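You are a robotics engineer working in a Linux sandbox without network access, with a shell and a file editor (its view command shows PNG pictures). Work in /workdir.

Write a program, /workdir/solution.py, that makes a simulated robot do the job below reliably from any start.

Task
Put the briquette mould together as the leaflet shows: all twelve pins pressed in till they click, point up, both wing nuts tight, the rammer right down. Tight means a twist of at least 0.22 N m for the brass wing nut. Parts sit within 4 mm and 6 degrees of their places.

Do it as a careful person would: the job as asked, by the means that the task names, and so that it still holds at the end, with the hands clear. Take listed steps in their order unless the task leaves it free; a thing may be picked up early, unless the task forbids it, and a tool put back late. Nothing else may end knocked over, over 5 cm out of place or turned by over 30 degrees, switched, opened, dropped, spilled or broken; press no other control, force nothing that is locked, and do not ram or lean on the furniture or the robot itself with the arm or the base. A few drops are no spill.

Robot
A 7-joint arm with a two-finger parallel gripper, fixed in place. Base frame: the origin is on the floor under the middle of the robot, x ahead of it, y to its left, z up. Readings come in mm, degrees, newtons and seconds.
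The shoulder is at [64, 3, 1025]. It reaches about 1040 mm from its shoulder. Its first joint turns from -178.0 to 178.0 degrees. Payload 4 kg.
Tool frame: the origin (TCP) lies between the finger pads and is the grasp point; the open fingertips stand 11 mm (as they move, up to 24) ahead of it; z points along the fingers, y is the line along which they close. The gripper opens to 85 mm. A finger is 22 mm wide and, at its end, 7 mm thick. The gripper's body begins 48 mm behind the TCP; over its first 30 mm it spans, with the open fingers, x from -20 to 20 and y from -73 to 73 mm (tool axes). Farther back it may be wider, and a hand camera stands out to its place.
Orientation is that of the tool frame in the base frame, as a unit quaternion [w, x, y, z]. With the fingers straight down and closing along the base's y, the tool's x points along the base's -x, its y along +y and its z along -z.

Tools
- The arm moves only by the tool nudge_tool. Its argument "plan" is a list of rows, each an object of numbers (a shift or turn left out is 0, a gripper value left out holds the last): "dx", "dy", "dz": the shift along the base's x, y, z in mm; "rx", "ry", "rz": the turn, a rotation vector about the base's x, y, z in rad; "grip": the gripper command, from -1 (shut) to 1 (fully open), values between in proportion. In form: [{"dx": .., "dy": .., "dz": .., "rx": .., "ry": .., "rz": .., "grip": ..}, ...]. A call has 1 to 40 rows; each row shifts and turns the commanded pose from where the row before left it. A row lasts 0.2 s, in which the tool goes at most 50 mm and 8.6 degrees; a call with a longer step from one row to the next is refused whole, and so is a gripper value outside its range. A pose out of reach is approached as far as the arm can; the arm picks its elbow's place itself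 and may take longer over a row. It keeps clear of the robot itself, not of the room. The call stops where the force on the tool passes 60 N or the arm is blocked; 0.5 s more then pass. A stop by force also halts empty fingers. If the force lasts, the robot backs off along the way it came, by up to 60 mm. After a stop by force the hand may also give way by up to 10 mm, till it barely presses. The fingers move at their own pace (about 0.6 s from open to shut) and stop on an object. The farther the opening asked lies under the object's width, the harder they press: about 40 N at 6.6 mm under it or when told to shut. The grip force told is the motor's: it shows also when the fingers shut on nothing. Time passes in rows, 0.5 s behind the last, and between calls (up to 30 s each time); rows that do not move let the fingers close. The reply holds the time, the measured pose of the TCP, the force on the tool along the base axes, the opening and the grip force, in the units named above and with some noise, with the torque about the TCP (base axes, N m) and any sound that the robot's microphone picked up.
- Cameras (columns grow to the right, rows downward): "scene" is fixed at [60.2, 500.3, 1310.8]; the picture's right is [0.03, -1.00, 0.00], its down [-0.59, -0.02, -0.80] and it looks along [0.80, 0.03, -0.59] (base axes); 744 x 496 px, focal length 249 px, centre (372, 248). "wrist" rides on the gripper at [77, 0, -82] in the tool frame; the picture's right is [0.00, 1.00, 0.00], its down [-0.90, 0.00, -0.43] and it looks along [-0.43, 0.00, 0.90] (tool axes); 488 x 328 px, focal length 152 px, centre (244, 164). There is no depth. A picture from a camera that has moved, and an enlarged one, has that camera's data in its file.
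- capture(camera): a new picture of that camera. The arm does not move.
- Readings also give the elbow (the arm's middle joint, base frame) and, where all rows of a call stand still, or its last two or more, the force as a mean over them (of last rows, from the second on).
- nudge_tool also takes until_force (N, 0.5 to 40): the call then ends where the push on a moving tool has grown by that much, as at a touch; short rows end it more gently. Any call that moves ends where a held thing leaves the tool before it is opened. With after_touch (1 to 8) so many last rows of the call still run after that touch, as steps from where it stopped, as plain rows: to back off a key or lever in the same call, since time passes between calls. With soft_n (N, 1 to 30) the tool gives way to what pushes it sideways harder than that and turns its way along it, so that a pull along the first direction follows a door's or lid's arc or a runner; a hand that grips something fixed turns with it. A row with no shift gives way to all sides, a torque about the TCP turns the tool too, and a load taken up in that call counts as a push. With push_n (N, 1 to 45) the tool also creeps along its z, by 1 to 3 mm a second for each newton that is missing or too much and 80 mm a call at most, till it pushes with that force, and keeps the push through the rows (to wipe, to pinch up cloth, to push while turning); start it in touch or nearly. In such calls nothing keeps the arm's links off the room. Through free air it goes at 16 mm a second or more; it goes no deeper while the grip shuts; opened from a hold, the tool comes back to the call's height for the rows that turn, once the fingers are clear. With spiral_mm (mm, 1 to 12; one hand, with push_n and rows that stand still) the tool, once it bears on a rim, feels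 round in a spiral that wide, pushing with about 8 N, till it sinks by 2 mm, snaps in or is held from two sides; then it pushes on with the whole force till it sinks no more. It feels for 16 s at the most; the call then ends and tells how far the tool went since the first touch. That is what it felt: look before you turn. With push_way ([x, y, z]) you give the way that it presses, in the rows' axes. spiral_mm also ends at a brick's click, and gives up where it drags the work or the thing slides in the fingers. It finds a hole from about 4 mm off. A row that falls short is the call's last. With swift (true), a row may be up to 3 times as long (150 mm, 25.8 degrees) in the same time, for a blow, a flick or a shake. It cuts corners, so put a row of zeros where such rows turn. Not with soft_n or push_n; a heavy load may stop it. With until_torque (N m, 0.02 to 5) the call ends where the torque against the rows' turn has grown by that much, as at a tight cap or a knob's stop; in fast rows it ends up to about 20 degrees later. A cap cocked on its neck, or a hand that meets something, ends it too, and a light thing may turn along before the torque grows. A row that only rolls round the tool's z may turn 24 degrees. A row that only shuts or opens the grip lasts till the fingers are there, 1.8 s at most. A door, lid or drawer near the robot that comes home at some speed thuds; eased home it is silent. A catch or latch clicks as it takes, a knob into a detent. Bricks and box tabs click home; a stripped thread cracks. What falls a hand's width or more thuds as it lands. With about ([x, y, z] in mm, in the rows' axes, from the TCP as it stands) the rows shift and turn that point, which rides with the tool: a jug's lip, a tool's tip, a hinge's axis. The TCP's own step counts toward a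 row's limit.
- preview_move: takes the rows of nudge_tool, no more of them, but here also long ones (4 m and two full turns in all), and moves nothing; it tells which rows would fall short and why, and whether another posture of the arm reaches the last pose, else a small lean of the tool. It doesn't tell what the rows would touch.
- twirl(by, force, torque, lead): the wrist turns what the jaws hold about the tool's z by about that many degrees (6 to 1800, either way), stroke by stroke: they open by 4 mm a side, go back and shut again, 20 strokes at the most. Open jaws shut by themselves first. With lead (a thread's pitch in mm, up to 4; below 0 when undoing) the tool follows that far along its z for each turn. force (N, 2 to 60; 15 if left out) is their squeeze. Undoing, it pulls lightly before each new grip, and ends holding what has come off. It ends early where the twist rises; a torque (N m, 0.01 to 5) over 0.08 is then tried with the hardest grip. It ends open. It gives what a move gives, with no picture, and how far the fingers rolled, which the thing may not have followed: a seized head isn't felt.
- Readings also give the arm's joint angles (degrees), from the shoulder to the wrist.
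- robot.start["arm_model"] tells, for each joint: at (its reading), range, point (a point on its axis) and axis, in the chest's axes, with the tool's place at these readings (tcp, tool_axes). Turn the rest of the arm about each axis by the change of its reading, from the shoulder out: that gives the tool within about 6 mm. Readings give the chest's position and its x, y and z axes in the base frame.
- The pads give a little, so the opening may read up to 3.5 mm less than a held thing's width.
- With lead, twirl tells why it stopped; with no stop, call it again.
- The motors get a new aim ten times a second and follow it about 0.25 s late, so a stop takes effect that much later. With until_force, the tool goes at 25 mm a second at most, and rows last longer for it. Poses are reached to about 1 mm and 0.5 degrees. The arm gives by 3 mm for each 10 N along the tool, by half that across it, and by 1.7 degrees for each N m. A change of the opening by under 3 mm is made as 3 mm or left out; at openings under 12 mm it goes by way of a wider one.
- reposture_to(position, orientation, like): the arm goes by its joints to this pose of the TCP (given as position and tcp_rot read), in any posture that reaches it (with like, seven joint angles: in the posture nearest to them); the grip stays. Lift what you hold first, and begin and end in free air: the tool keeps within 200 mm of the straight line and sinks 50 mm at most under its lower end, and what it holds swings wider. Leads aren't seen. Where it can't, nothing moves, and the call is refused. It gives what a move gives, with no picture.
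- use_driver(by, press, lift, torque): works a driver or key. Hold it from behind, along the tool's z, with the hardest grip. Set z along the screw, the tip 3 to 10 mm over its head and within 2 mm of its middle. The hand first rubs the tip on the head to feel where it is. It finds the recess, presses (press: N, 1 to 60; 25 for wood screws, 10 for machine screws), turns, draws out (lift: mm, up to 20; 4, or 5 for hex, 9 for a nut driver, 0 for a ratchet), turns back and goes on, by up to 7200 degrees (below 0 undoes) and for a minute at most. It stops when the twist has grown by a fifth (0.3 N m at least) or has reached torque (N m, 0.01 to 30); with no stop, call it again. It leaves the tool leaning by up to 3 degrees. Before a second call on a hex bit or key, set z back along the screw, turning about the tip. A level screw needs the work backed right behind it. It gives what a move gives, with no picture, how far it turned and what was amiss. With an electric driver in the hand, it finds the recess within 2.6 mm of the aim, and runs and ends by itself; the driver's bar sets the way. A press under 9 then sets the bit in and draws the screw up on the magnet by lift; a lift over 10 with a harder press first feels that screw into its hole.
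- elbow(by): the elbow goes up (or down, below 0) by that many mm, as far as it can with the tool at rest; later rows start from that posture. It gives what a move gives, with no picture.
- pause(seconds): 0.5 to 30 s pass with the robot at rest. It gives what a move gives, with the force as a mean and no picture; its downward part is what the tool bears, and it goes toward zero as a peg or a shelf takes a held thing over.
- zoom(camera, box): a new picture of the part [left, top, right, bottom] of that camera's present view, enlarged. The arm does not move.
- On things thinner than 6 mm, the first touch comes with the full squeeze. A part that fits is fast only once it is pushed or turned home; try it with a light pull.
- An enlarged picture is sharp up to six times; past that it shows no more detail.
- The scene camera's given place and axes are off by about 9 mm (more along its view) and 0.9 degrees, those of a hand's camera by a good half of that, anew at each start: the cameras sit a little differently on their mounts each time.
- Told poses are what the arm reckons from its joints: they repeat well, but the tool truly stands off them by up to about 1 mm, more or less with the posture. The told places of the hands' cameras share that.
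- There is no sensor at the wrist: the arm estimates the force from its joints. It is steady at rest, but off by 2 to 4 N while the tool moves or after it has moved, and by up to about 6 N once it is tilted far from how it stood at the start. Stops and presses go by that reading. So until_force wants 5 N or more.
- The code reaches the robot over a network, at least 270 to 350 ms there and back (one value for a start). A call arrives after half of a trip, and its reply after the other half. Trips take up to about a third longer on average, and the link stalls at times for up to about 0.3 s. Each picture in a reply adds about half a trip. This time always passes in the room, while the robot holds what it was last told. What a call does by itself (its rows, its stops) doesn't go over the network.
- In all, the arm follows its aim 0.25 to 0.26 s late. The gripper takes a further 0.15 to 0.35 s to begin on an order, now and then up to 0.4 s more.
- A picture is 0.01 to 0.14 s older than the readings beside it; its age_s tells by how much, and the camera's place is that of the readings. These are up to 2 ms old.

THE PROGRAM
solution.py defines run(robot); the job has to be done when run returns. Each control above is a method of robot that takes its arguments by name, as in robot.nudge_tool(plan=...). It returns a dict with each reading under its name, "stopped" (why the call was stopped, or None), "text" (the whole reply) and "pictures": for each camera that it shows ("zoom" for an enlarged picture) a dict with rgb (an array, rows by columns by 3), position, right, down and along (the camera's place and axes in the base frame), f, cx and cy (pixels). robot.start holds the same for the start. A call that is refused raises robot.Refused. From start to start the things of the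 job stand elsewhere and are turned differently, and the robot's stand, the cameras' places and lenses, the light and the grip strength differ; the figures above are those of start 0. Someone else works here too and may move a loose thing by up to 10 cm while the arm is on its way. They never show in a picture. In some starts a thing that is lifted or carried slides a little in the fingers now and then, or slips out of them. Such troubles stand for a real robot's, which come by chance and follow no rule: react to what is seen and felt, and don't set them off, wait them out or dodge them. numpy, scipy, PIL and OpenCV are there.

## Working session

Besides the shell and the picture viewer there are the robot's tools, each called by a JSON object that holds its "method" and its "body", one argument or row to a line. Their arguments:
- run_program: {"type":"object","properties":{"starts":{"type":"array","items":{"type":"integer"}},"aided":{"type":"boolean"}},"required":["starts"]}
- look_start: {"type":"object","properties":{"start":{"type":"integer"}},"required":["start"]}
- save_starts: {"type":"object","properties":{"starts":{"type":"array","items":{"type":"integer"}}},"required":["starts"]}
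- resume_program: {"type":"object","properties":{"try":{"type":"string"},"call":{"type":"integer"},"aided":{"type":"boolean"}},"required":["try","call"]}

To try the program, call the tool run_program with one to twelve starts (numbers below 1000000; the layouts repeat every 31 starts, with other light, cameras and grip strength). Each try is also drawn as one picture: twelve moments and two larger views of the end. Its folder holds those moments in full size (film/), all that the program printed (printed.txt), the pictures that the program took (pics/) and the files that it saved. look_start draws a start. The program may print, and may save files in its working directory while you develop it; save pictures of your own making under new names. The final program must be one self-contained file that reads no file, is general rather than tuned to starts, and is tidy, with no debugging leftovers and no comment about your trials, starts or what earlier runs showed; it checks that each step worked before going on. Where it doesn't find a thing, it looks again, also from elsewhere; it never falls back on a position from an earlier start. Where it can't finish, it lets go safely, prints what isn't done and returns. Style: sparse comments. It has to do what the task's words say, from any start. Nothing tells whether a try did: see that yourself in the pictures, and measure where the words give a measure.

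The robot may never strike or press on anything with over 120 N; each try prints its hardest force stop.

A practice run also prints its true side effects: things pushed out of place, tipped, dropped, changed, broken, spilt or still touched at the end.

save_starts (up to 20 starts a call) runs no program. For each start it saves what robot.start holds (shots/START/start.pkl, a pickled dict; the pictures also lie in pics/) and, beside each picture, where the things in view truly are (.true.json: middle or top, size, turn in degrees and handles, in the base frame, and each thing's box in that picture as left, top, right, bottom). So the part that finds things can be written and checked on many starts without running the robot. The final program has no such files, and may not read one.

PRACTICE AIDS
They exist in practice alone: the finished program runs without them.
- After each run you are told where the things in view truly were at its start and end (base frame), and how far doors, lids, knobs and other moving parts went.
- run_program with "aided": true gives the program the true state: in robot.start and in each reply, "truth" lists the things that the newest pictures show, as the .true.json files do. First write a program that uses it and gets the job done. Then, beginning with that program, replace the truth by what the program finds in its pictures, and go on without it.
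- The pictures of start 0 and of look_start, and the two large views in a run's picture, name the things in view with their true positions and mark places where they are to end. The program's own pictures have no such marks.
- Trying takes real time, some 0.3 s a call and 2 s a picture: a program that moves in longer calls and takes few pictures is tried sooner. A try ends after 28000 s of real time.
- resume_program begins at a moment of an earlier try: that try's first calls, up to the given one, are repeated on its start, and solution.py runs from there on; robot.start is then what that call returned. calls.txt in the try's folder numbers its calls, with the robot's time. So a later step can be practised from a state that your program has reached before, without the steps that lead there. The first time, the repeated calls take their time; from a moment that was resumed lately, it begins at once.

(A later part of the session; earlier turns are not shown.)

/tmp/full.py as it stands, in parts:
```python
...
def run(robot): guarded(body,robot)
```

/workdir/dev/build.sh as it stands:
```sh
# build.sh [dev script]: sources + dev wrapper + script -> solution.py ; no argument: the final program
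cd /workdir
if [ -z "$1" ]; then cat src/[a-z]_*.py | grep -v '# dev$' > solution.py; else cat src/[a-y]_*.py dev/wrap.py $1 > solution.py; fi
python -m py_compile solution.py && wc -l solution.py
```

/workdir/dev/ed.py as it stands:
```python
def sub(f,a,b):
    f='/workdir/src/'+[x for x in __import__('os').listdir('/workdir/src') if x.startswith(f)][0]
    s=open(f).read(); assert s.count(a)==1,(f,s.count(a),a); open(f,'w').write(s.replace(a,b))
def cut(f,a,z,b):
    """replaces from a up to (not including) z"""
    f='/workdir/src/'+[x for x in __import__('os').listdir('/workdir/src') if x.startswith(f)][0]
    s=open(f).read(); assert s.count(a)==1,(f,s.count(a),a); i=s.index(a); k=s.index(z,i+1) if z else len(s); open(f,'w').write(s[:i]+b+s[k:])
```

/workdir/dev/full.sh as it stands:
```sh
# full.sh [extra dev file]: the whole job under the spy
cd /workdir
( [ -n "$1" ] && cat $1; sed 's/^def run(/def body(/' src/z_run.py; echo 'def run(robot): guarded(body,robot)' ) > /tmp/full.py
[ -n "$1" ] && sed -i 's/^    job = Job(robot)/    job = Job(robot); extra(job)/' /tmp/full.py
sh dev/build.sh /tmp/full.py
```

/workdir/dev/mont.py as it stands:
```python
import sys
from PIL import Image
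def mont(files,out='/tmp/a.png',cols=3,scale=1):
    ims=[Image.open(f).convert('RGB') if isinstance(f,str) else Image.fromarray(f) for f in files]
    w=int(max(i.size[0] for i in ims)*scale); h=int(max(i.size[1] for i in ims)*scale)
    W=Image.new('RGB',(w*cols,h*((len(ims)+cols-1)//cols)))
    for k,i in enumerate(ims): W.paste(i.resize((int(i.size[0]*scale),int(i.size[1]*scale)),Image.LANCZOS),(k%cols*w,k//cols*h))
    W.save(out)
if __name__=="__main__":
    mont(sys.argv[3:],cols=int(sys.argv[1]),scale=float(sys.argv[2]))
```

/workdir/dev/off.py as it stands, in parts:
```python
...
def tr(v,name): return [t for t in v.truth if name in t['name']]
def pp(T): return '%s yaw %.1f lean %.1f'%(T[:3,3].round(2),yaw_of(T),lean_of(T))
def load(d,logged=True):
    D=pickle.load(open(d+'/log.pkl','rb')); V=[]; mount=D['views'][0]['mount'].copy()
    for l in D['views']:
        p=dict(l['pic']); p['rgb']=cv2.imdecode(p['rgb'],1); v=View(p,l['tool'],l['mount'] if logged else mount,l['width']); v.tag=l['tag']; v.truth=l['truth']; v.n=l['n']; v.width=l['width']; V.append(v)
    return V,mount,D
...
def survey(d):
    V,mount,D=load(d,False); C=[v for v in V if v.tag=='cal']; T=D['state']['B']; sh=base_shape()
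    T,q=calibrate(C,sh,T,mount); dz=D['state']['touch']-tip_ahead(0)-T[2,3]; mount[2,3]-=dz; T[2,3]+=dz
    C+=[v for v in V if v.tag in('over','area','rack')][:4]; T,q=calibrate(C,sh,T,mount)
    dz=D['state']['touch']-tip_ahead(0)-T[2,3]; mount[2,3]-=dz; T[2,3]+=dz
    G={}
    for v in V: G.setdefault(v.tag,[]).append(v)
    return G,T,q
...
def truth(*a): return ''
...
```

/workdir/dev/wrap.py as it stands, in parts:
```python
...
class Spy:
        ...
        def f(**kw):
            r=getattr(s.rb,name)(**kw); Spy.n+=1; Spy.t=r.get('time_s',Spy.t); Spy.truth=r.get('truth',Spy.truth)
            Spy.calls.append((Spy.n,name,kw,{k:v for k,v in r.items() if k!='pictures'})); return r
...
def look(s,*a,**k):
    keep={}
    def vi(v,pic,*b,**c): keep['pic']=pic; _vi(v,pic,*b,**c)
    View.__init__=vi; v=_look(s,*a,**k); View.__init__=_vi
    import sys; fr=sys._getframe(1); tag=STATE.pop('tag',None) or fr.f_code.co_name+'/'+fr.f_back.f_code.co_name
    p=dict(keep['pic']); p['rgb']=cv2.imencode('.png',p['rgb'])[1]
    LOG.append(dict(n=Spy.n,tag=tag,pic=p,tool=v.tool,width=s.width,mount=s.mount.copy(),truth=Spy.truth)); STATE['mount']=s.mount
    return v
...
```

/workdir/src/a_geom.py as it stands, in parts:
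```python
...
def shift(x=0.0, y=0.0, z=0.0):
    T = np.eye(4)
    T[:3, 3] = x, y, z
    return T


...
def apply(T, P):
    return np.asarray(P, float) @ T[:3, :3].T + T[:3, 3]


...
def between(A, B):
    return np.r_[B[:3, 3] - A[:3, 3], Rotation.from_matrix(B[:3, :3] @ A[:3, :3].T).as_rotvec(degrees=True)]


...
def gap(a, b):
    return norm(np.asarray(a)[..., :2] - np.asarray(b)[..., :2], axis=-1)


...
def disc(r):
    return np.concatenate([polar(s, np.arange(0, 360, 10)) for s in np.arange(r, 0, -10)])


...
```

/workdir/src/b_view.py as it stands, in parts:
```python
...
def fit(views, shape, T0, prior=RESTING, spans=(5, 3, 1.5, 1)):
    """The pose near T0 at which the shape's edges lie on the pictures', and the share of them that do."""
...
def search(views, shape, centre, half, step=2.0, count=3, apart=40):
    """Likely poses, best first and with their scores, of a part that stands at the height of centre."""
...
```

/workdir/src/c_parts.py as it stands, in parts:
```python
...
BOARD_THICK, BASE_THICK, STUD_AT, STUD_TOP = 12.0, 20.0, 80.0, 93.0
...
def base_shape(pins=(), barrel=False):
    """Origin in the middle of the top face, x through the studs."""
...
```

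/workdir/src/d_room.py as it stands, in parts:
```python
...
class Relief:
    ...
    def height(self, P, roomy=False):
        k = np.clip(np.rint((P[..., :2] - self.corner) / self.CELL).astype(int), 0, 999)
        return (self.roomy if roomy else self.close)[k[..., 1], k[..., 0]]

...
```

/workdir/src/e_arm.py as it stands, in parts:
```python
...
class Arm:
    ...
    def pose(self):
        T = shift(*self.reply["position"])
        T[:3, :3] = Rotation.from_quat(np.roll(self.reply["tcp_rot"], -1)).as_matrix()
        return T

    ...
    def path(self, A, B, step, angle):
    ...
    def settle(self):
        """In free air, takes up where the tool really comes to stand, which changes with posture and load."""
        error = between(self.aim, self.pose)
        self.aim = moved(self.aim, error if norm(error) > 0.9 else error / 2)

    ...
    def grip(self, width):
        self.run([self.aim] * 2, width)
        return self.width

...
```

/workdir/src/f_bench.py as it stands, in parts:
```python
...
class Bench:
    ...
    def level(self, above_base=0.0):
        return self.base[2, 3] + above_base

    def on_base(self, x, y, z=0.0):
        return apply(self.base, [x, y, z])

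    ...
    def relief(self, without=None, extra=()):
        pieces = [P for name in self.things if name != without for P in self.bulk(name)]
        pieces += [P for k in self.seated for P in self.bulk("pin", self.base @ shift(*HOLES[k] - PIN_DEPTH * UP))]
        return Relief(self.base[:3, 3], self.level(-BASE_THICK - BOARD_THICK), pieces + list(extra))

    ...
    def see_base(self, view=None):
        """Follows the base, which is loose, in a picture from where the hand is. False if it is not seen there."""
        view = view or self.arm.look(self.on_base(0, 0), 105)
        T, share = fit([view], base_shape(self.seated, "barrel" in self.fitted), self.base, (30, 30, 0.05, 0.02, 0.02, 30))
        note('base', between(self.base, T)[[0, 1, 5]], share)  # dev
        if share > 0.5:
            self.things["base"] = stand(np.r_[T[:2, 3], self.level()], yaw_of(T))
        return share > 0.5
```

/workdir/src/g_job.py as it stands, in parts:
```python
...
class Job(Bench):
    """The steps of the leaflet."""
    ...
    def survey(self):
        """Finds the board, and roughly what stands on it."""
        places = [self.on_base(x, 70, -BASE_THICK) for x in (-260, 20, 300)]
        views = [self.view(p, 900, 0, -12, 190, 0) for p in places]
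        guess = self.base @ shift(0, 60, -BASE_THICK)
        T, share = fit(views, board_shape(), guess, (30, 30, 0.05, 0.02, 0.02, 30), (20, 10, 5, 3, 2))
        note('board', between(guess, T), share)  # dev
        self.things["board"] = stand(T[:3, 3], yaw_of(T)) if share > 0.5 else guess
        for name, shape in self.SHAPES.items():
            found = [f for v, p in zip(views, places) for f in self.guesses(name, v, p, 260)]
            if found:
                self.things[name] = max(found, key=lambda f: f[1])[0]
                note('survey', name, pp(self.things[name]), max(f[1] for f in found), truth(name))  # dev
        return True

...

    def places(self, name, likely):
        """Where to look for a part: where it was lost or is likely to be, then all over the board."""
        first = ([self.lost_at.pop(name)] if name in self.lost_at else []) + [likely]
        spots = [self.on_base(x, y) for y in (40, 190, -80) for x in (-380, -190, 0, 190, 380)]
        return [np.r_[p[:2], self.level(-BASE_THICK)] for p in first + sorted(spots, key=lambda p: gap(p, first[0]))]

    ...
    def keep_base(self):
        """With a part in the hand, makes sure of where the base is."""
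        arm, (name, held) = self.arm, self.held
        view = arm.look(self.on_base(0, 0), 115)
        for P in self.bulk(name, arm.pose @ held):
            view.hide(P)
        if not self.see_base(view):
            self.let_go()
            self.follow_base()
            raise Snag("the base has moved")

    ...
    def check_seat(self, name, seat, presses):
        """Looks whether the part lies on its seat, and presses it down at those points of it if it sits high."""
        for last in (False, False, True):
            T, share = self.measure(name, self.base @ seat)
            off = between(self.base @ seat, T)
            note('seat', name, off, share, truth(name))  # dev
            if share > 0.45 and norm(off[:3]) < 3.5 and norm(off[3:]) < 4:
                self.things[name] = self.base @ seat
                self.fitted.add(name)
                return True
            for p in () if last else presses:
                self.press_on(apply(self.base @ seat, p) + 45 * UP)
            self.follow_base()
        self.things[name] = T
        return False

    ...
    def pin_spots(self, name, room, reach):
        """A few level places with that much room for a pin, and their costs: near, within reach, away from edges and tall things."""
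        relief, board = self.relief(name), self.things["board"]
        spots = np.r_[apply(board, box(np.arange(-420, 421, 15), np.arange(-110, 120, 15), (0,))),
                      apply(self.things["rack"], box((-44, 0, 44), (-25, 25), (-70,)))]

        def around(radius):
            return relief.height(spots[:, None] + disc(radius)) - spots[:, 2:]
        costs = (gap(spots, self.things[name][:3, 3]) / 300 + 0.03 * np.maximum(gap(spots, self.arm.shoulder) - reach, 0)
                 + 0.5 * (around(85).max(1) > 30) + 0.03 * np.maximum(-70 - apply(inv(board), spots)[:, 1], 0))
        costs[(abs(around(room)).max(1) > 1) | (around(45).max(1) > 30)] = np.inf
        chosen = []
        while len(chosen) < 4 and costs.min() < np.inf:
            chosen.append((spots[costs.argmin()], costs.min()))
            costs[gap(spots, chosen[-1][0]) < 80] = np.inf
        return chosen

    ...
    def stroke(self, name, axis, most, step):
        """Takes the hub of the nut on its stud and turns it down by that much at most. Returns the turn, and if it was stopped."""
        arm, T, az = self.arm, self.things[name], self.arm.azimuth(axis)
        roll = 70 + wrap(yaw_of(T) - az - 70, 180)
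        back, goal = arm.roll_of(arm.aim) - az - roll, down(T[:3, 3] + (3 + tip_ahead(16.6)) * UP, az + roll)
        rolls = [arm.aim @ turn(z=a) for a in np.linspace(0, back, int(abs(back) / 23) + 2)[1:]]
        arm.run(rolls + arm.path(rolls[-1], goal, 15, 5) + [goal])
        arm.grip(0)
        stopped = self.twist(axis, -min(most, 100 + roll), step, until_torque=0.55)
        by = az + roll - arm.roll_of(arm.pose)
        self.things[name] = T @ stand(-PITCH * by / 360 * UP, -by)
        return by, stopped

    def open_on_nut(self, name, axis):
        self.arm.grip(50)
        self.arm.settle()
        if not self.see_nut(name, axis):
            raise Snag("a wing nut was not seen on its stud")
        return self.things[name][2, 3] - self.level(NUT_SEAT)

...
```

```bash
cd /workdir; cat > /tmp/e12.py <<'E'
exec(open('/workdir/dev/ed.py').read())
cut('g_','''        for name, shape in self.SHAPES.items():
            found = [f for v, p''','    def places(','''        found = [(name, *f) for name in self.SHAPES for v, p in zip(views, places) for f in self.guesses(name, v, p, 260)]
        for name, T, score in sorted(found, key=lambda f: -f[2]):
            if name not in self.things and not self.taken(name, T):
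                self.things[name] = T
                note('survey', name, pp(T), score, truth(name))  # dev
        return True

    def taken(self, name, T):
        return any(gap(T[:3, 3], self.things[other][:3, 3]) < 40 for other in self.SHAPES if other != name and other in self.things)

    def guesses(self, name, view, place, half):
        """Likely poses of the part about that place and their scores, best first."""
        found = search([view], self.SHAPES[name], np.r_[place[:2], self.level(-BASE_THICK)], half)
        return sorted(((T, score - 0.15 * self.taken(name, T)) for T, score in found if score > 0.25), key=lambda f: -f[1])

''')
sub('g_','''        view = arm.look(self.on_base(0, 0), 115)
''','''        view = arm.look(self.on_base(0, 0), 140)
''')
cut('f_','''        view = view or self.arm.look(self.on_base(0, 0), 105)''',"        note('base'",'''        view, T = view or self.arm.look(self.on_base(0, 0), 115), self.base
        for _ in range(3):
            last, (T, share) = T, fit([view], base_shape(self.seated, "barrel" in self.fitted), T, (0.5, 0.5, 0.05, 0.02, 0.02, 0.5))
            if norm(between(last, T)) < 1.5:
                break
''')
sub('g_','''            off = between(self.base @ seat, T)
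            note('seat', name, off, share, truth(name))  # dev
            if share > 0.45 and norm(off[:3]) < 3.5 and norm(off[3:]) < 4:''','''            middle = shift(z=self.SHAPES[name].level)
            off = between(self.base @ seat @ middle, T @ middle)
            note('seat', name, off, share, truth(name))  # dev
            if share > 0.45 and norm(off[:3]) < 3.5 and norm(off[3:]) < 4:''')
sub('g_','''        arm.run(rolls + arm.path(rolls[-1], goal, 15, 5) + [goal])
        arm.grip(0)
''','''        arm.run(rolls + arm.path(rolls[-1], goal, 15, 5) + [goal])
        arm.settle()
        arm.run([goal] * 2)
        arm.grip(0)
''')
sub('g_','''        self.arm.grip(50)
        self.arm.settle()
''','''        self.arm.grip(50)
''')
sub('g_','''        costs[(abs(around(room))''','''        toward = (self.arm.shoulder - spots) * [1, 1, 0] / gap(spots, self.arm.shoulder)[:, None]
        for back in (70, 110, 150):
            costs += 0.7 * (relief.height((spots + back * toward)[:, None] + disc(40)).max(1) - spots[:, 2] > back - 50)
        costs[(abs(around(room))''')
sub('g_','''"""A few level places with that much room for a pin, and their costs: near, within reach, away from edges and tall things."""''','''"""A few level places with that much room for a pin, and their costs.

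        The best are near, within reach, away from the edge and from tall things, and open toward the robot."""''')
E
python /tmp/e12.py
cat > /tmp/k14.py <<'E'
exec(open('/workdir/dev/off.py').read())
# survey regression
for d in sorted(glob.glob('/workdir/runs/02[56]_start*')):
    V,m,D=load(d); th=D['state']['cp']['2'][1][1]['things']; n0,n1=D['state']['cp']['1'][0],D['state']['cp']['2'][0]
    vs=[v for v in V if n0<v.n<=n1]; j=Job.__new__(Job); j.things={'base':th['base']}; it=iter(vs); j.view=lambda *a:next(it)
    note=lambda *a:None
    j.survey(); print(d[-10:],[(n,round(gap(j.things[n][:3,3],[t for v in vs for t in tr(v,n)][0]['centre']))) for n in j.SHAPES])
E
python /tmp/k14.py
```

```text
025_start1 [('lifter', 2), ('barrel', 1), ('rammer', 1)]
025_start2 [('lifter', 1), ('barrel', 1), ('rammer', 0)]
025_start3 [('lifter', 4), ('barrel', 2), ('rammer', 2)]
025_start5 [('lifter', 3), ('barrel', 1), ('rammer', 0)]
025_start6 [('lifter', 5), ('barrel', 1), ('rammer', 0)]
025_start8 [('lifter', 3), ('barrel', 1), ('rammer', 1)]
026_start3 [('lifter', 4), ('barrel', 2), ('rammer', 2)]
026_start5 [('lifter', 1), ('barrel', 1), ('rammer', 0)]
026_start6 [('lifter', 5), ('barrel', 1), ('rammer', 0)]
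026_start7 [('lifter', 3), ('barrel', 2), ('rammer', 1)]
026_start8 [('lifter', 3), ('barrel', 1), ('rammer', 1)]
026_start9 [('lifter', 3), ('barrel', 1), ('rammer', 0)]
```

```bash
cd /workdir; cat > dev/sab.py <<'E'
def sabotage(j,odds,seed):
    """drops held things now and then"""
    arm=j.arm; rng=np.random.default_rng(seed); run0=arm.run
    def run(poses,width=None,**kw):
        if j.held and not kw and width is None and len(poses)>6 and rng.random()<odds.get(j.held[0].split()[0],0):
            m=int(rng.uniform(0,1)*(len(poses)-3))
            if m and run0(poses[:m]): return True
            run0(poses[m:m+3],j.held_width+12); arm.grip(0); note('SABOTAGE',j.held[0],m,len(poses),apply(inv(j.base),(arm.pose@j.held[1])[:3,3])); arm.reply['stopped']='left the tool'; return True
        return run0(poses,width,**kw)
    arm.run=run
E
( cat dev/sab.py; echo "def extra(j): sabotage(j,dict(pin=0.1,lifter=0.4,barrel=0.3,nut=0.25,rammer=0.4),int(abs(j.arm.aim[0,3]*10+j.arm.wide['rgb'].sum()))%9999)" ) > /tmp/x1.py; sh dev/full.sh /tmp/x1.py
```

```text
2079 solution.py
```

{"method": "run_program", "body": {
  "starts": [10,11,12,13,14,15],
  "aided": true
}}

```text
start 10: the program ran to its end; ended at 1085 s after 535 calls; force stops 0; side effects: none; picture: runs/027_start10/film.png
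truly, at the start (base frame, mm): briquette lifter middle [689.0, 202.0, 767.0], turned -45.0 degrees; mould barrel middle [918.0, 187.0, 784.0], turned -36.0 degrees; coal rammer middle [455.0, 641.0, 805.0], turned -171.0 degrees; core pin middle [286.0, 527.0, 789.0], turned -45.0 degrees; core pin middle [317.0, 496.0, 789.0], turned -45.0 degrees; core pin middle [348.0, 465.0, 789.0], turned -45.0 degrees; core pin middle [380.0, 434.0, 789.0], turned -45.0 degrees; core pin middle [322.0, 562.0, 789.0], turned -45.0 degrees; core pin middle [353.0, 531.0, 789.0], turned -45.0 degrees; core pin middle [384.0, 500.0, 789.0], turned -45.0 degrees; core pin middle [415.0, 469.0, 789.0], turned -45.0 degrees; core pin middle [357.0, 598.0, 789.0], turned -45.0 degrees; core pin middle [388.0, 567.0, 789.0], turned -45.0 degrees; core pin middle [419.0, 535.0, 789.0], turned -45.0 degrees; core pin middle [450.0, 504.0, 789.0], turned -45.0 degrees; brass wing nut middle [691.0, 17.0, 743.0], turned 161.0 degrees
truly, at the end (base frame, mm): briquette lifter middle [530.0, 349.0, 787.0], turned -46.0 degrees; mould barrel middle [918.0, 187.0, 784.0], turned -36.0 degrees; coal rammer middle [455.0, 641.0, 805.0], turned -171.0 degrees; core pin middle [517.0, 382.0, 794.0], turned -49.0 degrees; core pin middle [544.0, 381.0, 801.0], turned -41.0 degrees; core pin middle [515.0, 349.0, 794.0], turned -45.0 degrees; core pin middle [546.0, 348.0, 794.0], turned -45.0 degrees; core pin middle [497.0, 363.0, 794.0], turned -41.0 degrees; core pin middle [564.0, 333.0, 805.0], turned -46.0 degrees; core pin middle [530.0, 333.0, 794.0], turned -46.0 degrees; core pin middle [531.0, 363.0, 794.0], turned -46.0 degrees; core pin middle [516.0, 315.0, 794.0], turned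 -41.0 degrees; core pin middle [544.0, 315.0, 794.0], turned -49.0 degrees; core pin middle [497.0, 335.0, 794.0], turned -71.0 degrees; core pin middle [558.0, 364.0, 805.0], turned -47.0 degrees; brass wing nut middle [691.0, 17.0, 743.0], turned 161.0 degrees
Could not put the lifter over the pins: the lifter slipped from the fingers.
Not done: put the lifter over the pins; find the wing nuts; put the barrel on; put on the first wing nut; put on the second wing nut; tighten the second wing nut; tighten the first wing nut; check the second wing nut; push the rammer right down.

start 11: the program ran to its end; ended at 944 s after 436 calls; force stops 0; side effects: none; picture: runs/027_start11/film.png
truly, at the start (base frame, mm): briquette lifter middle [595.0, 182.0, 767.0], turned 58.0 degrees; mould barrel middle [860.0, 206.0, 784.0], turned -39.0 degrees; coal rammer middle [389.0, 646.0, 805.0], turned 146.0 degrees; core pin middle [215.0, 527.0, 789.0], turned -45.0 degrees; core pin middle [247.0, 496.0, 789.0], turned -45.0 degrees; core pin middle [278.0, 465.0, 789.0], turned -45.0 degrees; core pin middle [309.0, 434.0, 789.0], turned -45.0 degrees; core pin middle [251.0, 562.0, 789.0], turned -45.0 degrees; core pin middle [282.0, 531.0, 789.0], turned -45.0 degrees; core pin middle [313.0, 500.0, 789.0], turned -45.0 degrees; core pin middle [344.0, 469.0, 789.0], turned -45.0 degrees; core pin middle [286.0, 598.0, 789.0], turned -45.0 degrees; core pin middle [317.0, 567.0, 789.0], turned -45.0 degrees; core pin middle [348.0, 535.0, 789.0], turned -45.0 degrees; core pin middle [380.0, 504.0, 789.0], turned -45.0 degrees; brass wing nut middle [665.0, 28.0, 755.0], turned 151.0 degrees
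truly, at the end (base frame, mm): briquette lifter middle [467.0, 354.0, 787.0], turned -45.0 degrees; mould barrel middle [467.0, 354.0, 809.0], turned -45.0 degrees; coal rammer middle [389.0, 646.0, 805.0], turned 146.0 degrees; core pin middle [481.0, 320.0, 794.0], turned -47.0 degrees; core pin middle [481.0, 387.0, 794.0], turned -43.0 degrees; core pin middle [452.0, 354.0, 794.0], turned -45.0 degrees; core pin middle [482.0, 354.0, 794.0], turned -44.0 degrees; core pin middle [500.0, 368.0, 794.0], turned -48.0 degrees; core pin middle [467.0, 369.0, 793.0], turned -45.0 degrees; core pin middle [433.0, 340.0, 794.0], turned -48.0 degrees; core pin middle [453.0, 320.0, 794.0], turned -36.0 degrees; core pin middle [500.0, 340.0, 794.0], turned -41.0 degrees; core pin middle [467.0, 339.0, 794.0], turned -45.0 degrees; brass wing nut middle [662.0, 29.0, 755.0], turned 151.0 degrees; brass wing nut middle [538.0, 257.0, 755.0], turned -146.0 degrees; briquette mould foot middle [467.0, 354.0, 803.0], turned -45.0 degrees
Could not put on the first wing nut: a wing nut cannot be reached.
Not done: put on the first wing nut; put on the second wing nut; tighten the second wing nut; tighten the first wing nut; check the second wing nut; push the rammer right down.

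start 12: the program ran to its end; ended at 1045 s after 493 calls; force stops 0; side effects: bm pin5 on the floor; picture: runs/027_start12/film.png
truly, at the start (base frame, mm): briquette lifter middle [689.0, 273.0, 767.0], turned -45.0 degrees; mould barrel middle [888.0, 217.0, 784.0], turned -88.0 degrees; coal rammer middle [484.0, 670.0, 805.0], turned -54.0 degrees; core pin middle [286.0, 598.0, 789.0], turned -45.0 degrees; core pin middle [317.0, 567.0, 789.0], turned -45.0 degrees; core pin middle [348.0, 535.0, 789.0], turned -45.0 degrees; core pin middle [380.0, 504.0, 789.0], turned -45.0 degrees; core pin middle [321.0, 633.0, 789.0], turned -45.0 degrees; core pin middle [353.0, 602.0, 789.0], turned -45.0 degrees; core pin middle [384.0, 571.0, 789.0], turned -45.0 degrees; core pin middle [415.0, 540.0, 789.0], turned -45.0 degrees; core pin middle [357.0, 668.0, 789.0], turned -45.0 degrees; core pin middle [388.0, 637.0, 789.0], turned -45.0 degrees; core pin middle [419.0, 606.0, 789.0], turned -45.0 degrees; core pin middle [450.0, 575.0, 789.0], turned -45.0 degrees; brass wing nut middle [751.0, 129.0, 755.0], turned -55.0 degrees
truly, at the end (base frame, mm): briquette lifter middle [689.0, 273.0, 767.0], turned -45.0 degrees; mould barrel middle [888.0, 217.0, 784.0], turned -88.0 degrees; coal rammer middle [484.0, 670.0, 805.0], turned -54.0 degrees; core pin middle [551.0, 391.0, 794.0], turned -48.0 degrees; core pin middle [551.0, 458.0, 793.0], turned -43.0 degrees; core pin middle [522.0, 424.0, 794.0], turned -45.0 degrees; core pin middle [552.0, 424.0, 793.0], turned -45.0 degrees; core pin middle [301.0, 0.0, 6.0], turned 99.0 degrees; core pin middle [523.0, 458.0, 794.0], turned -47.0 degrees; core pin middle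 [537.0, 409.0, 793.0], turned -45.0 degrees; core pin middle [537.0, 439.0, 794.0], turned -45.0 degrees; core pin middle [523.0, 391.0, 794.0], turned -41.0 degrees; core pin middle [503.0, 438.0, 793.0], turned -129.0 degrees; core pin middle [571.0, 411.0, 793.0], turned -127.0 degrees; core pin middle [571.0, 438.0, 793.0], turned 14.0 degrees; brass wing nut middle [752.0, 127.0, 755.0], turned -55.0 degrees
Could not press in the pins: a pin is missing or out of the fingers' reach.
Not done: press in the pins; put the lifter over the pins; find the wing nuts; put the barrel on; put on the first wing nut; put on the second wing nut; tighten the second wing nut; tighten the first wing nut; check the second wing nut; push the rammer right down.

start 13: the program ran to its end; ended at 1587 s after 692 calls; force stops 0; side effects: none; picture: runs/027_start13/film.png
truly, at the start (base frame, mm): briquette lifter middle [583.0, 237.0, 767.0], turned -45.0 degrees; mould barrel middle [778.0, 248.0, 784.0], turned -45.0 degrees; coal rammer middle [391.0, 704.0, 805.0], turned -101.0 degrees; core pin middle [180.0, 562.0, 789.0], turned -45.0 degrees; core pin middle [211.0, 531.0, 789.0], turned -45.0 degrees; core pin middle [242.0, 500.0, 789.0], turned -45.0 degrees; core pin middle [273.0, 469.0, 789.0], turned -45.0 degrees; core pin middle [215.0, 598.0, 789.0], turned -45.0 degrees; core pin middle [247.0, 566.0, 789.0], turned -45.0 degrees; core pin middle [278.0, 535.0, 789.0], turned -45.0 degrees; core pin middle [309.0, 504.0, 789.0], turned -45.0 degrees; core pin middle [251.0, 633.0, 789.0], turned -45.0 degrees; core pin middle [282.0, 602.0, 789.0], turned -45.0 degrees; core pin middle [313.0, 571.0, 789.0], turned -45.0 degrees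; core pin middle [344.0, 540.0, 789.0], turned -45.0 degrees; brass wing nut middle [610.0, 74.0, 755.0], turned -131.0 degrees
truly, at the end (base frame, mm): briquette lifter middle [432.0, 389.0, 787.0], turned 135.0 degrees; mould barrel middle [431.0, 390.0, 809.0], turned 135.0 degrees; coal rammer middle [391.0, 704.0, 805.0], turned -101.0 degrees; core pin middle [398.0, 403.0, 793.0], turned -42.0 degrees; core pin middle [465.0, 403.0, 794.0], turned -48.0 degrees; core pin middle [416.0, 389.0, 793.0], turned -45.0 degrees; core pin middle [446.0, 389.0, 793.0], turned -44.0 degrees; core pin middle [398.0, 375.0, 794.0], turned -48.0 degrees; core pin middle [465.0, 375.0, 794.0], turned -42.0 degrees; core pin middle [445.0, 423.0, 793.0], turned -43.0 degrees; core pin middle [431.0, 404.0, 793.0], turned -46.0 degrees; core pin middle [417.0, 355.0, 794.0], turned -41.0 degrees; core pin middle [445.0, 356.0, 793.0], turned -48.0 degrees; core pin middle [417.0, 423.0, 793.0], turned -48.0 degrees; core pin middle [431.0, 374.0, 794.0], turned -45.0 degrees; brass wing nut middle [488.0, 333.0, 858.0], turned 165.0 degrees
Could not put on the second wing nut: the nut 1 slipped from the fingers.
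Not done: put on the second wing nut; tighten the second wing nut; tighten the first wing nut; check the second wing nut; push the rammer right down.

start 14: the program ran to its end; ended at 1723 s after 748 calls; force stops 0; side effects: none; picture: runs/027_start14/film.png
truly, at the start (base frame, mm): briquette lifter middle [544.0, 173.0, 767.0], turned -149.0 degrees; mould barrel middle [778.0, 247.0, 784.0], turned -45.0 degrees; coal rammer middle [402.0, 639.0, 805.0], turned 67.0 degrees; core pin middle [180.0, 562.0, 789.0], turned -45.0 degrees; core pin middle [211.0, 531.0, 789.0], turned -45.0 degrees; core pin middle [243.0, 500.0, 789.0], turned -45.0 degrees; core pin middle [274.0, 469.0, 789.0], turned -45.0 degrees; core pin middle [216.0, 598.0, 789.0], turned -45.0 degrees; core pin middle [247.0, 566.0, 789.0], turned -45.0 degrees; core pin middle [278.0, 535.0, 789.0], turned -45.0 degrees; core pin middle [309.0, 504.0, 789.0], turned -45.0 degrees; core pin middle [251.0, 633.0, 789.0], turned -45.0 degrees; core pin middle [282.0, 602.0, 789.0], turned -45.0 degrees; core pin middle [313.0, 571.0, 789.0], turned -45.0 degrees; core pin middle [344.0, 540.0, 789.0], turned -45.0 degrees; brass wing nut middle [731.0, 60.0, 755.0], turned -120.0 degrees
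truly, at the end (base frame, mm): briquette lifter middle [431.0, 388.0, 787.0], turned -45.0 degrees; mould barrel middle [431.0, 389.0, 809.0], turned 134.0 degrees; coal rammer middle [431.0, 388.0, 830.0], turned 45.0 degrees; core pin middle [397.0, 403.0, 795.0], turned -41.0 degrees; core pin middle [465.0, 402.0, 795.0], turned -49.0 degrees; core pin middle [416.0, 389.0, 794.0], turned -45.0 degrees; core pin middle [446.0, 388.0, 793.0], turned -44.0 degrees; core pin middle [397.0, 375.0, 793.0], turned -49.0 degrees; core pin middle [465.0, 374.0, 793.0], turned -42.0 degrees; core pin middle [445.0, 422.0, 794.0], turned -41.0 degrees; core pin middle [431.0, 404.0, 796.0], turned -46.0 degrees; core pin middle [417.0, 355.0, 794.0], turned 18.0 degrees; core pin middle [445.0, 355.0, 793.0], turned -49.0 degrees; core pin middle [417.0, 422.0, 793.0], turned -49.0 degrees; core pin middle [431.0, 373.0, 793.0], turned -46.0 degrees; brass wing nut middle [487.0, 332.0, 858.0], turned 128.0 degrees
The mould is assembled.

start 15: the program ran to its end; ended at 1667 s after 716 calls; force stops 0; side effects: none; picture: runs/027_start15/film.png
truly, at the start (base frame, mm): briquette lifter middle [666.0, 344.0, 767.0], turned 118.0 degrees; mould barrel middle [843.0, 239.0, 784.0], turned 75.0 degrees; coal rammer middle [412.0, 677.0, 805.0], turned -134.0 degrees; core pin middle [215.0, 598.0, 789.0], turned -45.0 degrees; core pin middle [247.0, 566.0, 789.0], turned -45.0 degrees; core pin middle [278.0, 535.0, 789.0], turned -45.0 degrees; core pin middle [309.0, 504.0, 789.0], turned -45.0 degrees; core pin middle [251.0, 633.0, 789.0], turned -45.0 degrees; core pin middle [282.0, 602.0, 789.0], turned -45.0 degrees; core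 pin middle [313.0, 571.0, 789.0], turned -45.0 degrees; core pin middle [344.0, 540.0, 789.0], turned -45.0 degrees; core pin middle [286.0, 668.0, 789.0], turned -45.0 degrees; core pin middle [317.0, 637.0, 789.0], turned -45.0 degrees; core pin middle [348.0, 606.0, 789.0], turned -45.0 degrees; core pin middle [379.0, 575.0, 789.0], turned -45.0 degrees; brass wing nut middle [665.0, 54.0, 744.0], turned 59.0 degrees
truly, at the end (base frame, mm): briquette lifter middle [466.0, 423.0, 787.0], turned 135.0 degrees; mould barrel middle [466.0, 424.0, 809.0], turned 135.0 degrees; coal rammer middle [412.0, 677.0, 805.0], turned -134.0 degrees; core pin middle [500.0, 410.0, 795.0], turned -42.0 degrees; core pin middle [480.0, 458.0, 795.0], turned -42.0 degrees; core pin middle [467.0, 439.0, 795.0], turned -45.0 degrees; core pin middle [482.0, 424.0, 793.0], turned -45.0 degrees; core pin middle [480.0, 391.0, 794.0], turned -54.0 degrees; core pin middle [453.0, 458.0, 793.0], turned -49.0 degrees; core pin middle [466.0, 409.0, 795.0], turned -45.0 degrees; core pin middle [453.0, 391.0, 795.0], turned 139.0 degrees; core pin middle [433.0, 410.0, 793.0], turned -91.0 degrees; core pin middle [433.0, 438.0, 794.0], turned -42.0 degrees; core pin middle [500.0, 438.0, 794.0], turned -49.0 degrees; core pin middle [452.0, 424.0, 794.0], turned -45.0 degrees; brass wing nut middle [410.0, 481.0, 865.0], turned 24.0 degrees
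Could not put on the second wing nut: a wing nut was not found.
Not done: put on the second wing nut; tighten the second wing nut; tighten the first wing nut; check the second wing nut; push the rammer right down.
```

```bash
cd /workdir; for s in 10 11 12; do echo "=== $s"; grep -E "SNAG|DROP|SABOT|Trace|Error|home|measure pin|right pin|locate|seat|take (lif|nut|ram)|slip on lif|upright|flat|\] nut" runs/027_start$s/notes.txt | grep -v "slipped from" | sed 's/np.float64//g; s/array//g; s/stopped in row.*//; s/left the tool.*//' | cut -c1-165 | head -48; done
```

```text
=== 10
[110 243] DROP pin 3 [589.9 392.6 872.6] 
[125 270] measure pin True [(0.3, ([-38.,  59.,  41.]), 0)] [([552.0, 423.0, 809.0], -40.0, 0)]
[130 282] DROP pin 0 [555.2 421.7 875.6] 
[145 310] measure pin True [(0.27, ([-38.,  58.,  41.]), 0)] [([551.0, 421.0, 809.0], -39.0, 0)]
[153 326] SABOTAGE pin 0 8 16 [54.  45.4 26.9]
[153 326] DROP pin 0 [611.7 345.6 875.7] 
[168 354] measure pin False [(0.35, ([ 15., 117., -15.]), 90)] [([630.0, 426.0, 753.0], -45.0, 90)]
[234 503] measure pin False [(0.38, ([ 15., 117., -15.]), 90)] [([630.0, 426.0, 753.0], -45.0, 90)]
[234 503] right pin pin 0 1104 None
[234 503] right pin pin 0 1104 (6, (-7.4), 90, ([-374.,   34.,  -15.]))
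[250 552] measure pin False [(0.46, ([-387.,   -6.,  -15.]), 90)] [([259.0, 623.0, 753.0], 112.0, 90)]
[250 552] right pin pin 0 1166 (48, (-6.4), 0, ([-375.,   40.,  -21.]))
[281 634] locate lifter 0.83 [689.4 202.  746.2] y135.0 l0.0 0.87 [([689.0, 202.0, 767.0], -45.0, 0)]
[285 644] take lifter [ 1.   0.5 -0.1  0.  -0.   0.1] tilt 0.0 width 15 16.0 [0.1, 0.3, 1.0] [([689.0, 202.0, 767.0], -45.0, 0)]
[290 651] SABOTAGE lifter 3 24 [190.7   0.1  68. ]
[290 651] DROP lifter [620.2 166.5 873.4] 
[299 667] locate lifter 0.8 [683.2 202.  746.2] y134.3 l0.0 0.9 [([683.0, 202.0, 767.0], -46.0, 0)]
[303 677] take lifter [ 0.2  0.2 -0.2  0.2 -0.2 -0.1] tilt 0.0 width 15 16.0 [0.2, -0.9, -0.3] [([683.0, 202.0, 767.0], -46.0, 0)]
[308 688] SABOTAGE lifter 19 23 [-0.1  0.2 90.2]
[308 688] DROP lifter [485.2 302.  900. ] 
[317 703] locate lifter 0.3 [538.3 351.  746.9] y137.1 l0.0 0.23 [([538.0, 354.0, 787.0], -45.0, 0)]
[323 715] locate lifter 0.28 [538.7 352.2 760.3] y134.8 l10.4 0.37 [([538.0, 354.0, 787.0], -45.0, 0)]
[331 729] locate lifter 0.29 [537.9 353.7 766.4] y134.9 l0.1 0.6 [([538.0, 354.0, 787.0], -45.0, 0)]
[335 740] take lifter [ 0.3  0.1  0.6  0.3 -0.  -0.1] tilt 16.12 width 15 15.7 [0.9, 0.2, 2.2] [([538.0, 354.0, 787.0], -45.0, 0)]
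[340 747] SABOTAGE lifter 4 9 [ 1.1 -0.5 89.8]
[340 747] DROP lifter [478.7 302.3 893.7] 
[351 764] locate lifter 0.28 [538.  352.9 761. ] y134.6 l9.3 0.36 [([537.0, 354.0, 787.0], -45.0, 0)]
[359 778] locate lifter 0.28 [537.4 353.8 766.2] y135.0 l0.3 0.58 [([537.0, 354.0, 787.0], -45.0, 0)]
[363 789] take lifter [-0.5 -0.2  0.6  0.1  0.2  0. ] tilt 8.22 width 15 15.7 [1.3, 1.1, 2.1] [([537.0, 353.0, 787.0], -45.0, 0)]
[368 796] SABOTAGE lifter 3 9 [-0.  -0.5 90.9]
[368 796] DROP lifter [479.5 301.3 895. ] 
[377 810] locate lifter 0.26 [534.8 351.9 756.3] y134.0 l17.7 0.28 [([537.0, 353.0, 787.0], -45.0, 0)]
[383 822] locate lifter 0.27 [537.3 353.3 764.5] y135.3 l3.8 0.45 [([537.0, 353.0, 787.0], -45.0, 0)]
[391 836] locate lifter 0.29 [537.1 353.5 765.8] y135.5 l0.0 0.58 [([537.0, 353.0, 787.0], -45.0, 0)]
[395 845] take lifter [-0.3 -0.3  0.2  0.  -0.1 -0.1] tilt 16.0 width 15 15.7 [1.6, -1.1, 2.1] [([537.0, 353.0, 787.0], -45.0, 0)]
[400 852] SABOTAGE lifter 4 9 [-0.1 -0.6 90.3]
[400 852] DROP lifter [486.  293.8 893.7] 
[411 870] locate lifter 0.26 [537.9 352.8 761.6] y134.6 l9.0 0.4 [([537.0, 354.0, 787.0], -45.0, 0)]
[419 884] locate lifter 0.27 [537.4 354.  766.3] y135.0 l0.2 0.59 [([537.0, 354.0, 787.0], -45.0, 0)]
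[423 894] take lifter [ 0.1 -0.4 -0.3 -0.1 -0.3 -0. ] tilt 0.23 width 15 16.0 [1.7, -0.2, 1.1] [([537.0, 354.0, 787.0], -45.0, 0)]
[426 899] DROP lifter [482.7 298.7 895.1] 
[444 924] locate lifter 0.32 [530.9 348.9 766. ] y133.7 l0.2 0.55 [([531.0, 349.0, 787.0], -46.0, 0)]
[448 932] take lifter [ 0.3 -0.1  0.4 -0.1 -0.  -0.2] tilt 8.07 width 15 15.7 [2.2, -0.9, 1.2] [([531.0, 349.0, 787.0], -46.0, 0)]
[453 939] SABOTAGE lifter 4 9 [ 1.4 -2.6 90.9]
[453 939] DROP lifter [476.2 291.4 896.5] 
[468 961] locate lifter 0.26 [530.9 349.  766.4] y133.5 l0.1 0.59 [([531.0, 349.0, 787.0], -46.0, 0)]
[472 972] take lifter [ 0.7  0.1 -0.7  0.1  0.1 -0. ] tilt 15.89 width 15 15.7 [-0.5, 0.2, -0.3] [([531.0, 349.0, 787.0], -46.0, 0)]
[477 978] SABOTAGE lifter 2 9 [-0.1  0.1 90.8]
=== 11
[146 312] DROP pin 6 [313.6 568.1 856.5] 
[161 341] measure pin True [(0.29, ([-257.,   46.,   22.]), 0)] [([317.0, 567.0, 789.0], -44.0, 0)]
[169 359] SABOTAGE pin 0 13 21 [-67.  -43.6  15.9]
[169 359] DROP pin 0 [385.  371.6 863.6] 
[190 398] measure pin False [(-0.17, ([-274., -117.,  -26.]), 90)] []
[196 412] measure pin True [(-0.31, ([-86., -39.,  39.]), 19)] []
[234 490] measure pin False [(-0.19, ([-275., -116.,  -26.]), 90)] []
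[246 516] measure pin False [(0.42, ([-47., -47.,   6.]), 90)] [([399.0, 354.0, 773.0], -147.0, 90)]
[252 529] measure pin False [(0.47, ([-48., -47.,   6.]), 90)] [([399.0, 354.0, 773.0], -147.0, 90)]
[252 529] right pin pin 0 644 (31, (-5.4), 0, ([-190.,   21.,   -5.]))
[297 642] locate lifter 0.77 [594.6 181.9 747.4] y58.0 l0.0 0.81 [([595.0, 182.0, 767.0], 58.0, 0)]
[301 650] take lifter [-0.2 -0.7 -0.1  0.2 -0.   0. ] tilt 0.0 width 15 16.0 [-0.1, 1.0, -0.8] [([594.0, 182.0, 767.0], 58.0, 0)]
[308 665] slip on lifter 10 0.57 [0.2, 0.7, -1.7] [([467.0, 354.0, 797.0], -45.0, 0)]
[314 677] seat lifter [ 0.9  0.6  0.7 -0.   0.  -0. ] 0.58 [([467.0, 354.0, 787.0], -45.0, 0)]
[322 695] nut nut 0 [711.3  82.4 752.6] 0.9 ('[373.9 -23.6 -11.2] y-107.4 l89.9', ([-0.3,  0.9,  0. ])) []
[330 714] nut nut 1 [662.1  28.7 752.6] 0.86 ('[ 370.5 -102.   -10.9] y-163.3 l92.3', ([-0.3,  0.9, -0. ])) [([662.0, 29.0, 755.0], 151.0, 90)]
[338 731] locate barrel 0.89 [860.7 205.9 747.8] y141.1 l0.0 0.68 [([860.0, 206.0, 784.0], -39.0, 0)]
[347 750] SABOTAGE barrel 15 23 [206.5 -33.3   2.7]
[347 750] DROP barrel [606.1 135.  848. ] 
[356 765] locate barrel 0.78 [620.2 186.1 746.6] y162.1 l0.0 0.64 [([620.0, 186.0, 784.0], -18.0, 0)]
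[365 783] SABOTAGE barrel 10 27 [134.1  -5.2 109.2]
[365 783] DROP barrel [532.4 209.4 957.9] 
[374 798] locate barrel 0.84 [570.3 233.9 746.8] y162.9 l0.0 0.53 [([571.0, 234.0, 784.0], -17.0, 0)]
[394 838] seat barrel [ 0.4  0.8  2.4 -0.   0.  -0.3] 0.6 [([467.0, 354.0, 809.0], -45.0, 0)]
[400 854] nut nut 0 [709.6  82.3 755.4] 0.88 ('[373.8 -23.7 -11.6] y-107.6 l89.8', ([-0.3,  0.9,  0. ])) []
[400 854] upright (10, (-7.5), 24, 66) -4.73
[404 865] take nut 0 [-0.3  0.9  0.9 -0.   0.1 -0.1] tilt 23.95 width 9.53 10.4 [1.7, -0.3, 0.9] []
[409 877] SABOTAGE nut 0 27 36 [190.2 -47.9  -1.2]
[409 877] DROP nut 0 [568.8 160.4 797.7] 
[420 901] nut nut 0 [579.9 170.4 752.6] 0.91 ('[209.5 -49.2 -19.5] y165.6 l0.5', ([-0.,  0.,  1.])) []
[424 914] take nut 0 [ 0.4 -0.2  0.6  0.4  0.2  0.1] tilt 0.0 width 16.6 16.8 [1.3, 1.9, -1.5] []
[426 920] DROP nut 0 [548.3 242.2 883. ] 
[435 937] nut nut 0 [538.5 256.4 752.6] 0.84 ('[127.5 -19.9  -5.9] y-101.6 l123.1', ([-0. ,  0.8, -0.6])) []
[435 937] upright None inf
[435 937] flat None inf
=== 12
[160 346] SABOTAGE pin 10 23 28 [ 42.4 -60.2  27.6]
[160 346] DROP pin 10 [522.3 346.6 875.9] 
[175 373] measure pin True [(-0.2, ([-20., -24.,  16.]), 36), (0.01, ([ 11., -12.,  43.]), 178)] [([522.0, 424.0, 794.0], -45.0, 1)]
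[181 387] measure pin True [(-0.18, ([ 11., -12.,  46.]), 3)] [([551.0, 391.0, 794.0], -48.0, 0), ([537.0, 409.0, 793.0], -45.0, 0)]
[199 424] measure pin True [(-0.23, ([ 15., -40.,  12.]), 17), (-0.06, ([ 10., -10.,  40.]), 171)] []
[205 438] measure pin True [(-0.34, ([76., -7., 48.]), 17)] []
[231 494] measure pin True [(-0.2, ([-234.,  138.,  -14.]), 90)] []
[243 519] measure pin False [(-0.2, ([-297., -117.,  -26.]), 90)] []
[275 582] measure pin True [(-0.24, ([172.,  31., -14.]), 90)] []
[287 607] measure pin True [(-0.35, ([-80.,  -7.,  54.]), 10)] []
[299 630] measure pin False [(-0.14, ([104., 236., -21.]), 87)] []
[305 641] measure pin False [(-0.12, ([-76., 237., -26.]), 90)] []
[311 652] measure pin False [(-0.14, ([-142.,  236.,  -22.]), 90)] []
[323 678] measure pin True [(-0.36, ([76.,  6., 57.]), 13)] []
[347 726] measure pin True [(-0.39, ([340., -70.,  41.]), 22), (-0.17, ([352., -69.,  19.]), 160)] []
[353 740] measure pin True [(-0.34, ([327., -58.,  42.]), 31), (-0.26, ([336., -60.,  19.]), 155)] []
[365 765] measure pin False [(-0.15, ([-203.,  236.,  -22.]), 90)] []
[371 777] measure pin False [(-0.16, ([-283.,  235.,  -19.]), 90)] []
[383 802] measure pin False [(-0.09, ([318., 236., -18.]), 88)] []
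[389 813] measure pin False [(-0.12, ([193., 236., -19.]), 90)] []
[401 838] measure pin False [(-0.15, ([456., -42., -22.]), 90)] []
[410 861] measure pin True [(-0.18, ([245.,  33., -14.]), 90)] []
[416 873] measure pin True [(-0.23, ([452.,  48.,  12.]), 6), (-0.24, ([421.,  51.,  33.]), 157)] []
[422 886] measure pin True [(-0.25, ([254.,  67., -14.]), 90)] []
[434 913] measure pin False [(-0.16, ([-455.,  -47.,  -26.]), 90)] []
[452 950] measure pin True [(-0.04, ([ 290., -116.,  -26.]), 90)] []
[458 964] measure pin True [(-0.38, ([415., -56.,  50.]), 18), (-0.28, ([392., -68., -14.]), 90)] []
[470 992] measure pin False [(-0.15, ([-386.,  235.,  -18.]), 91)] []
[486 1029] measure pin False [(-0.12, ([343., 236., -17.]), 89)] []
[492 1042] measure pin True [(-0.32, ([433.,  55.,  58.]), 15), (-0.19, ([429.,  56.,  32.]), 175)] []
```

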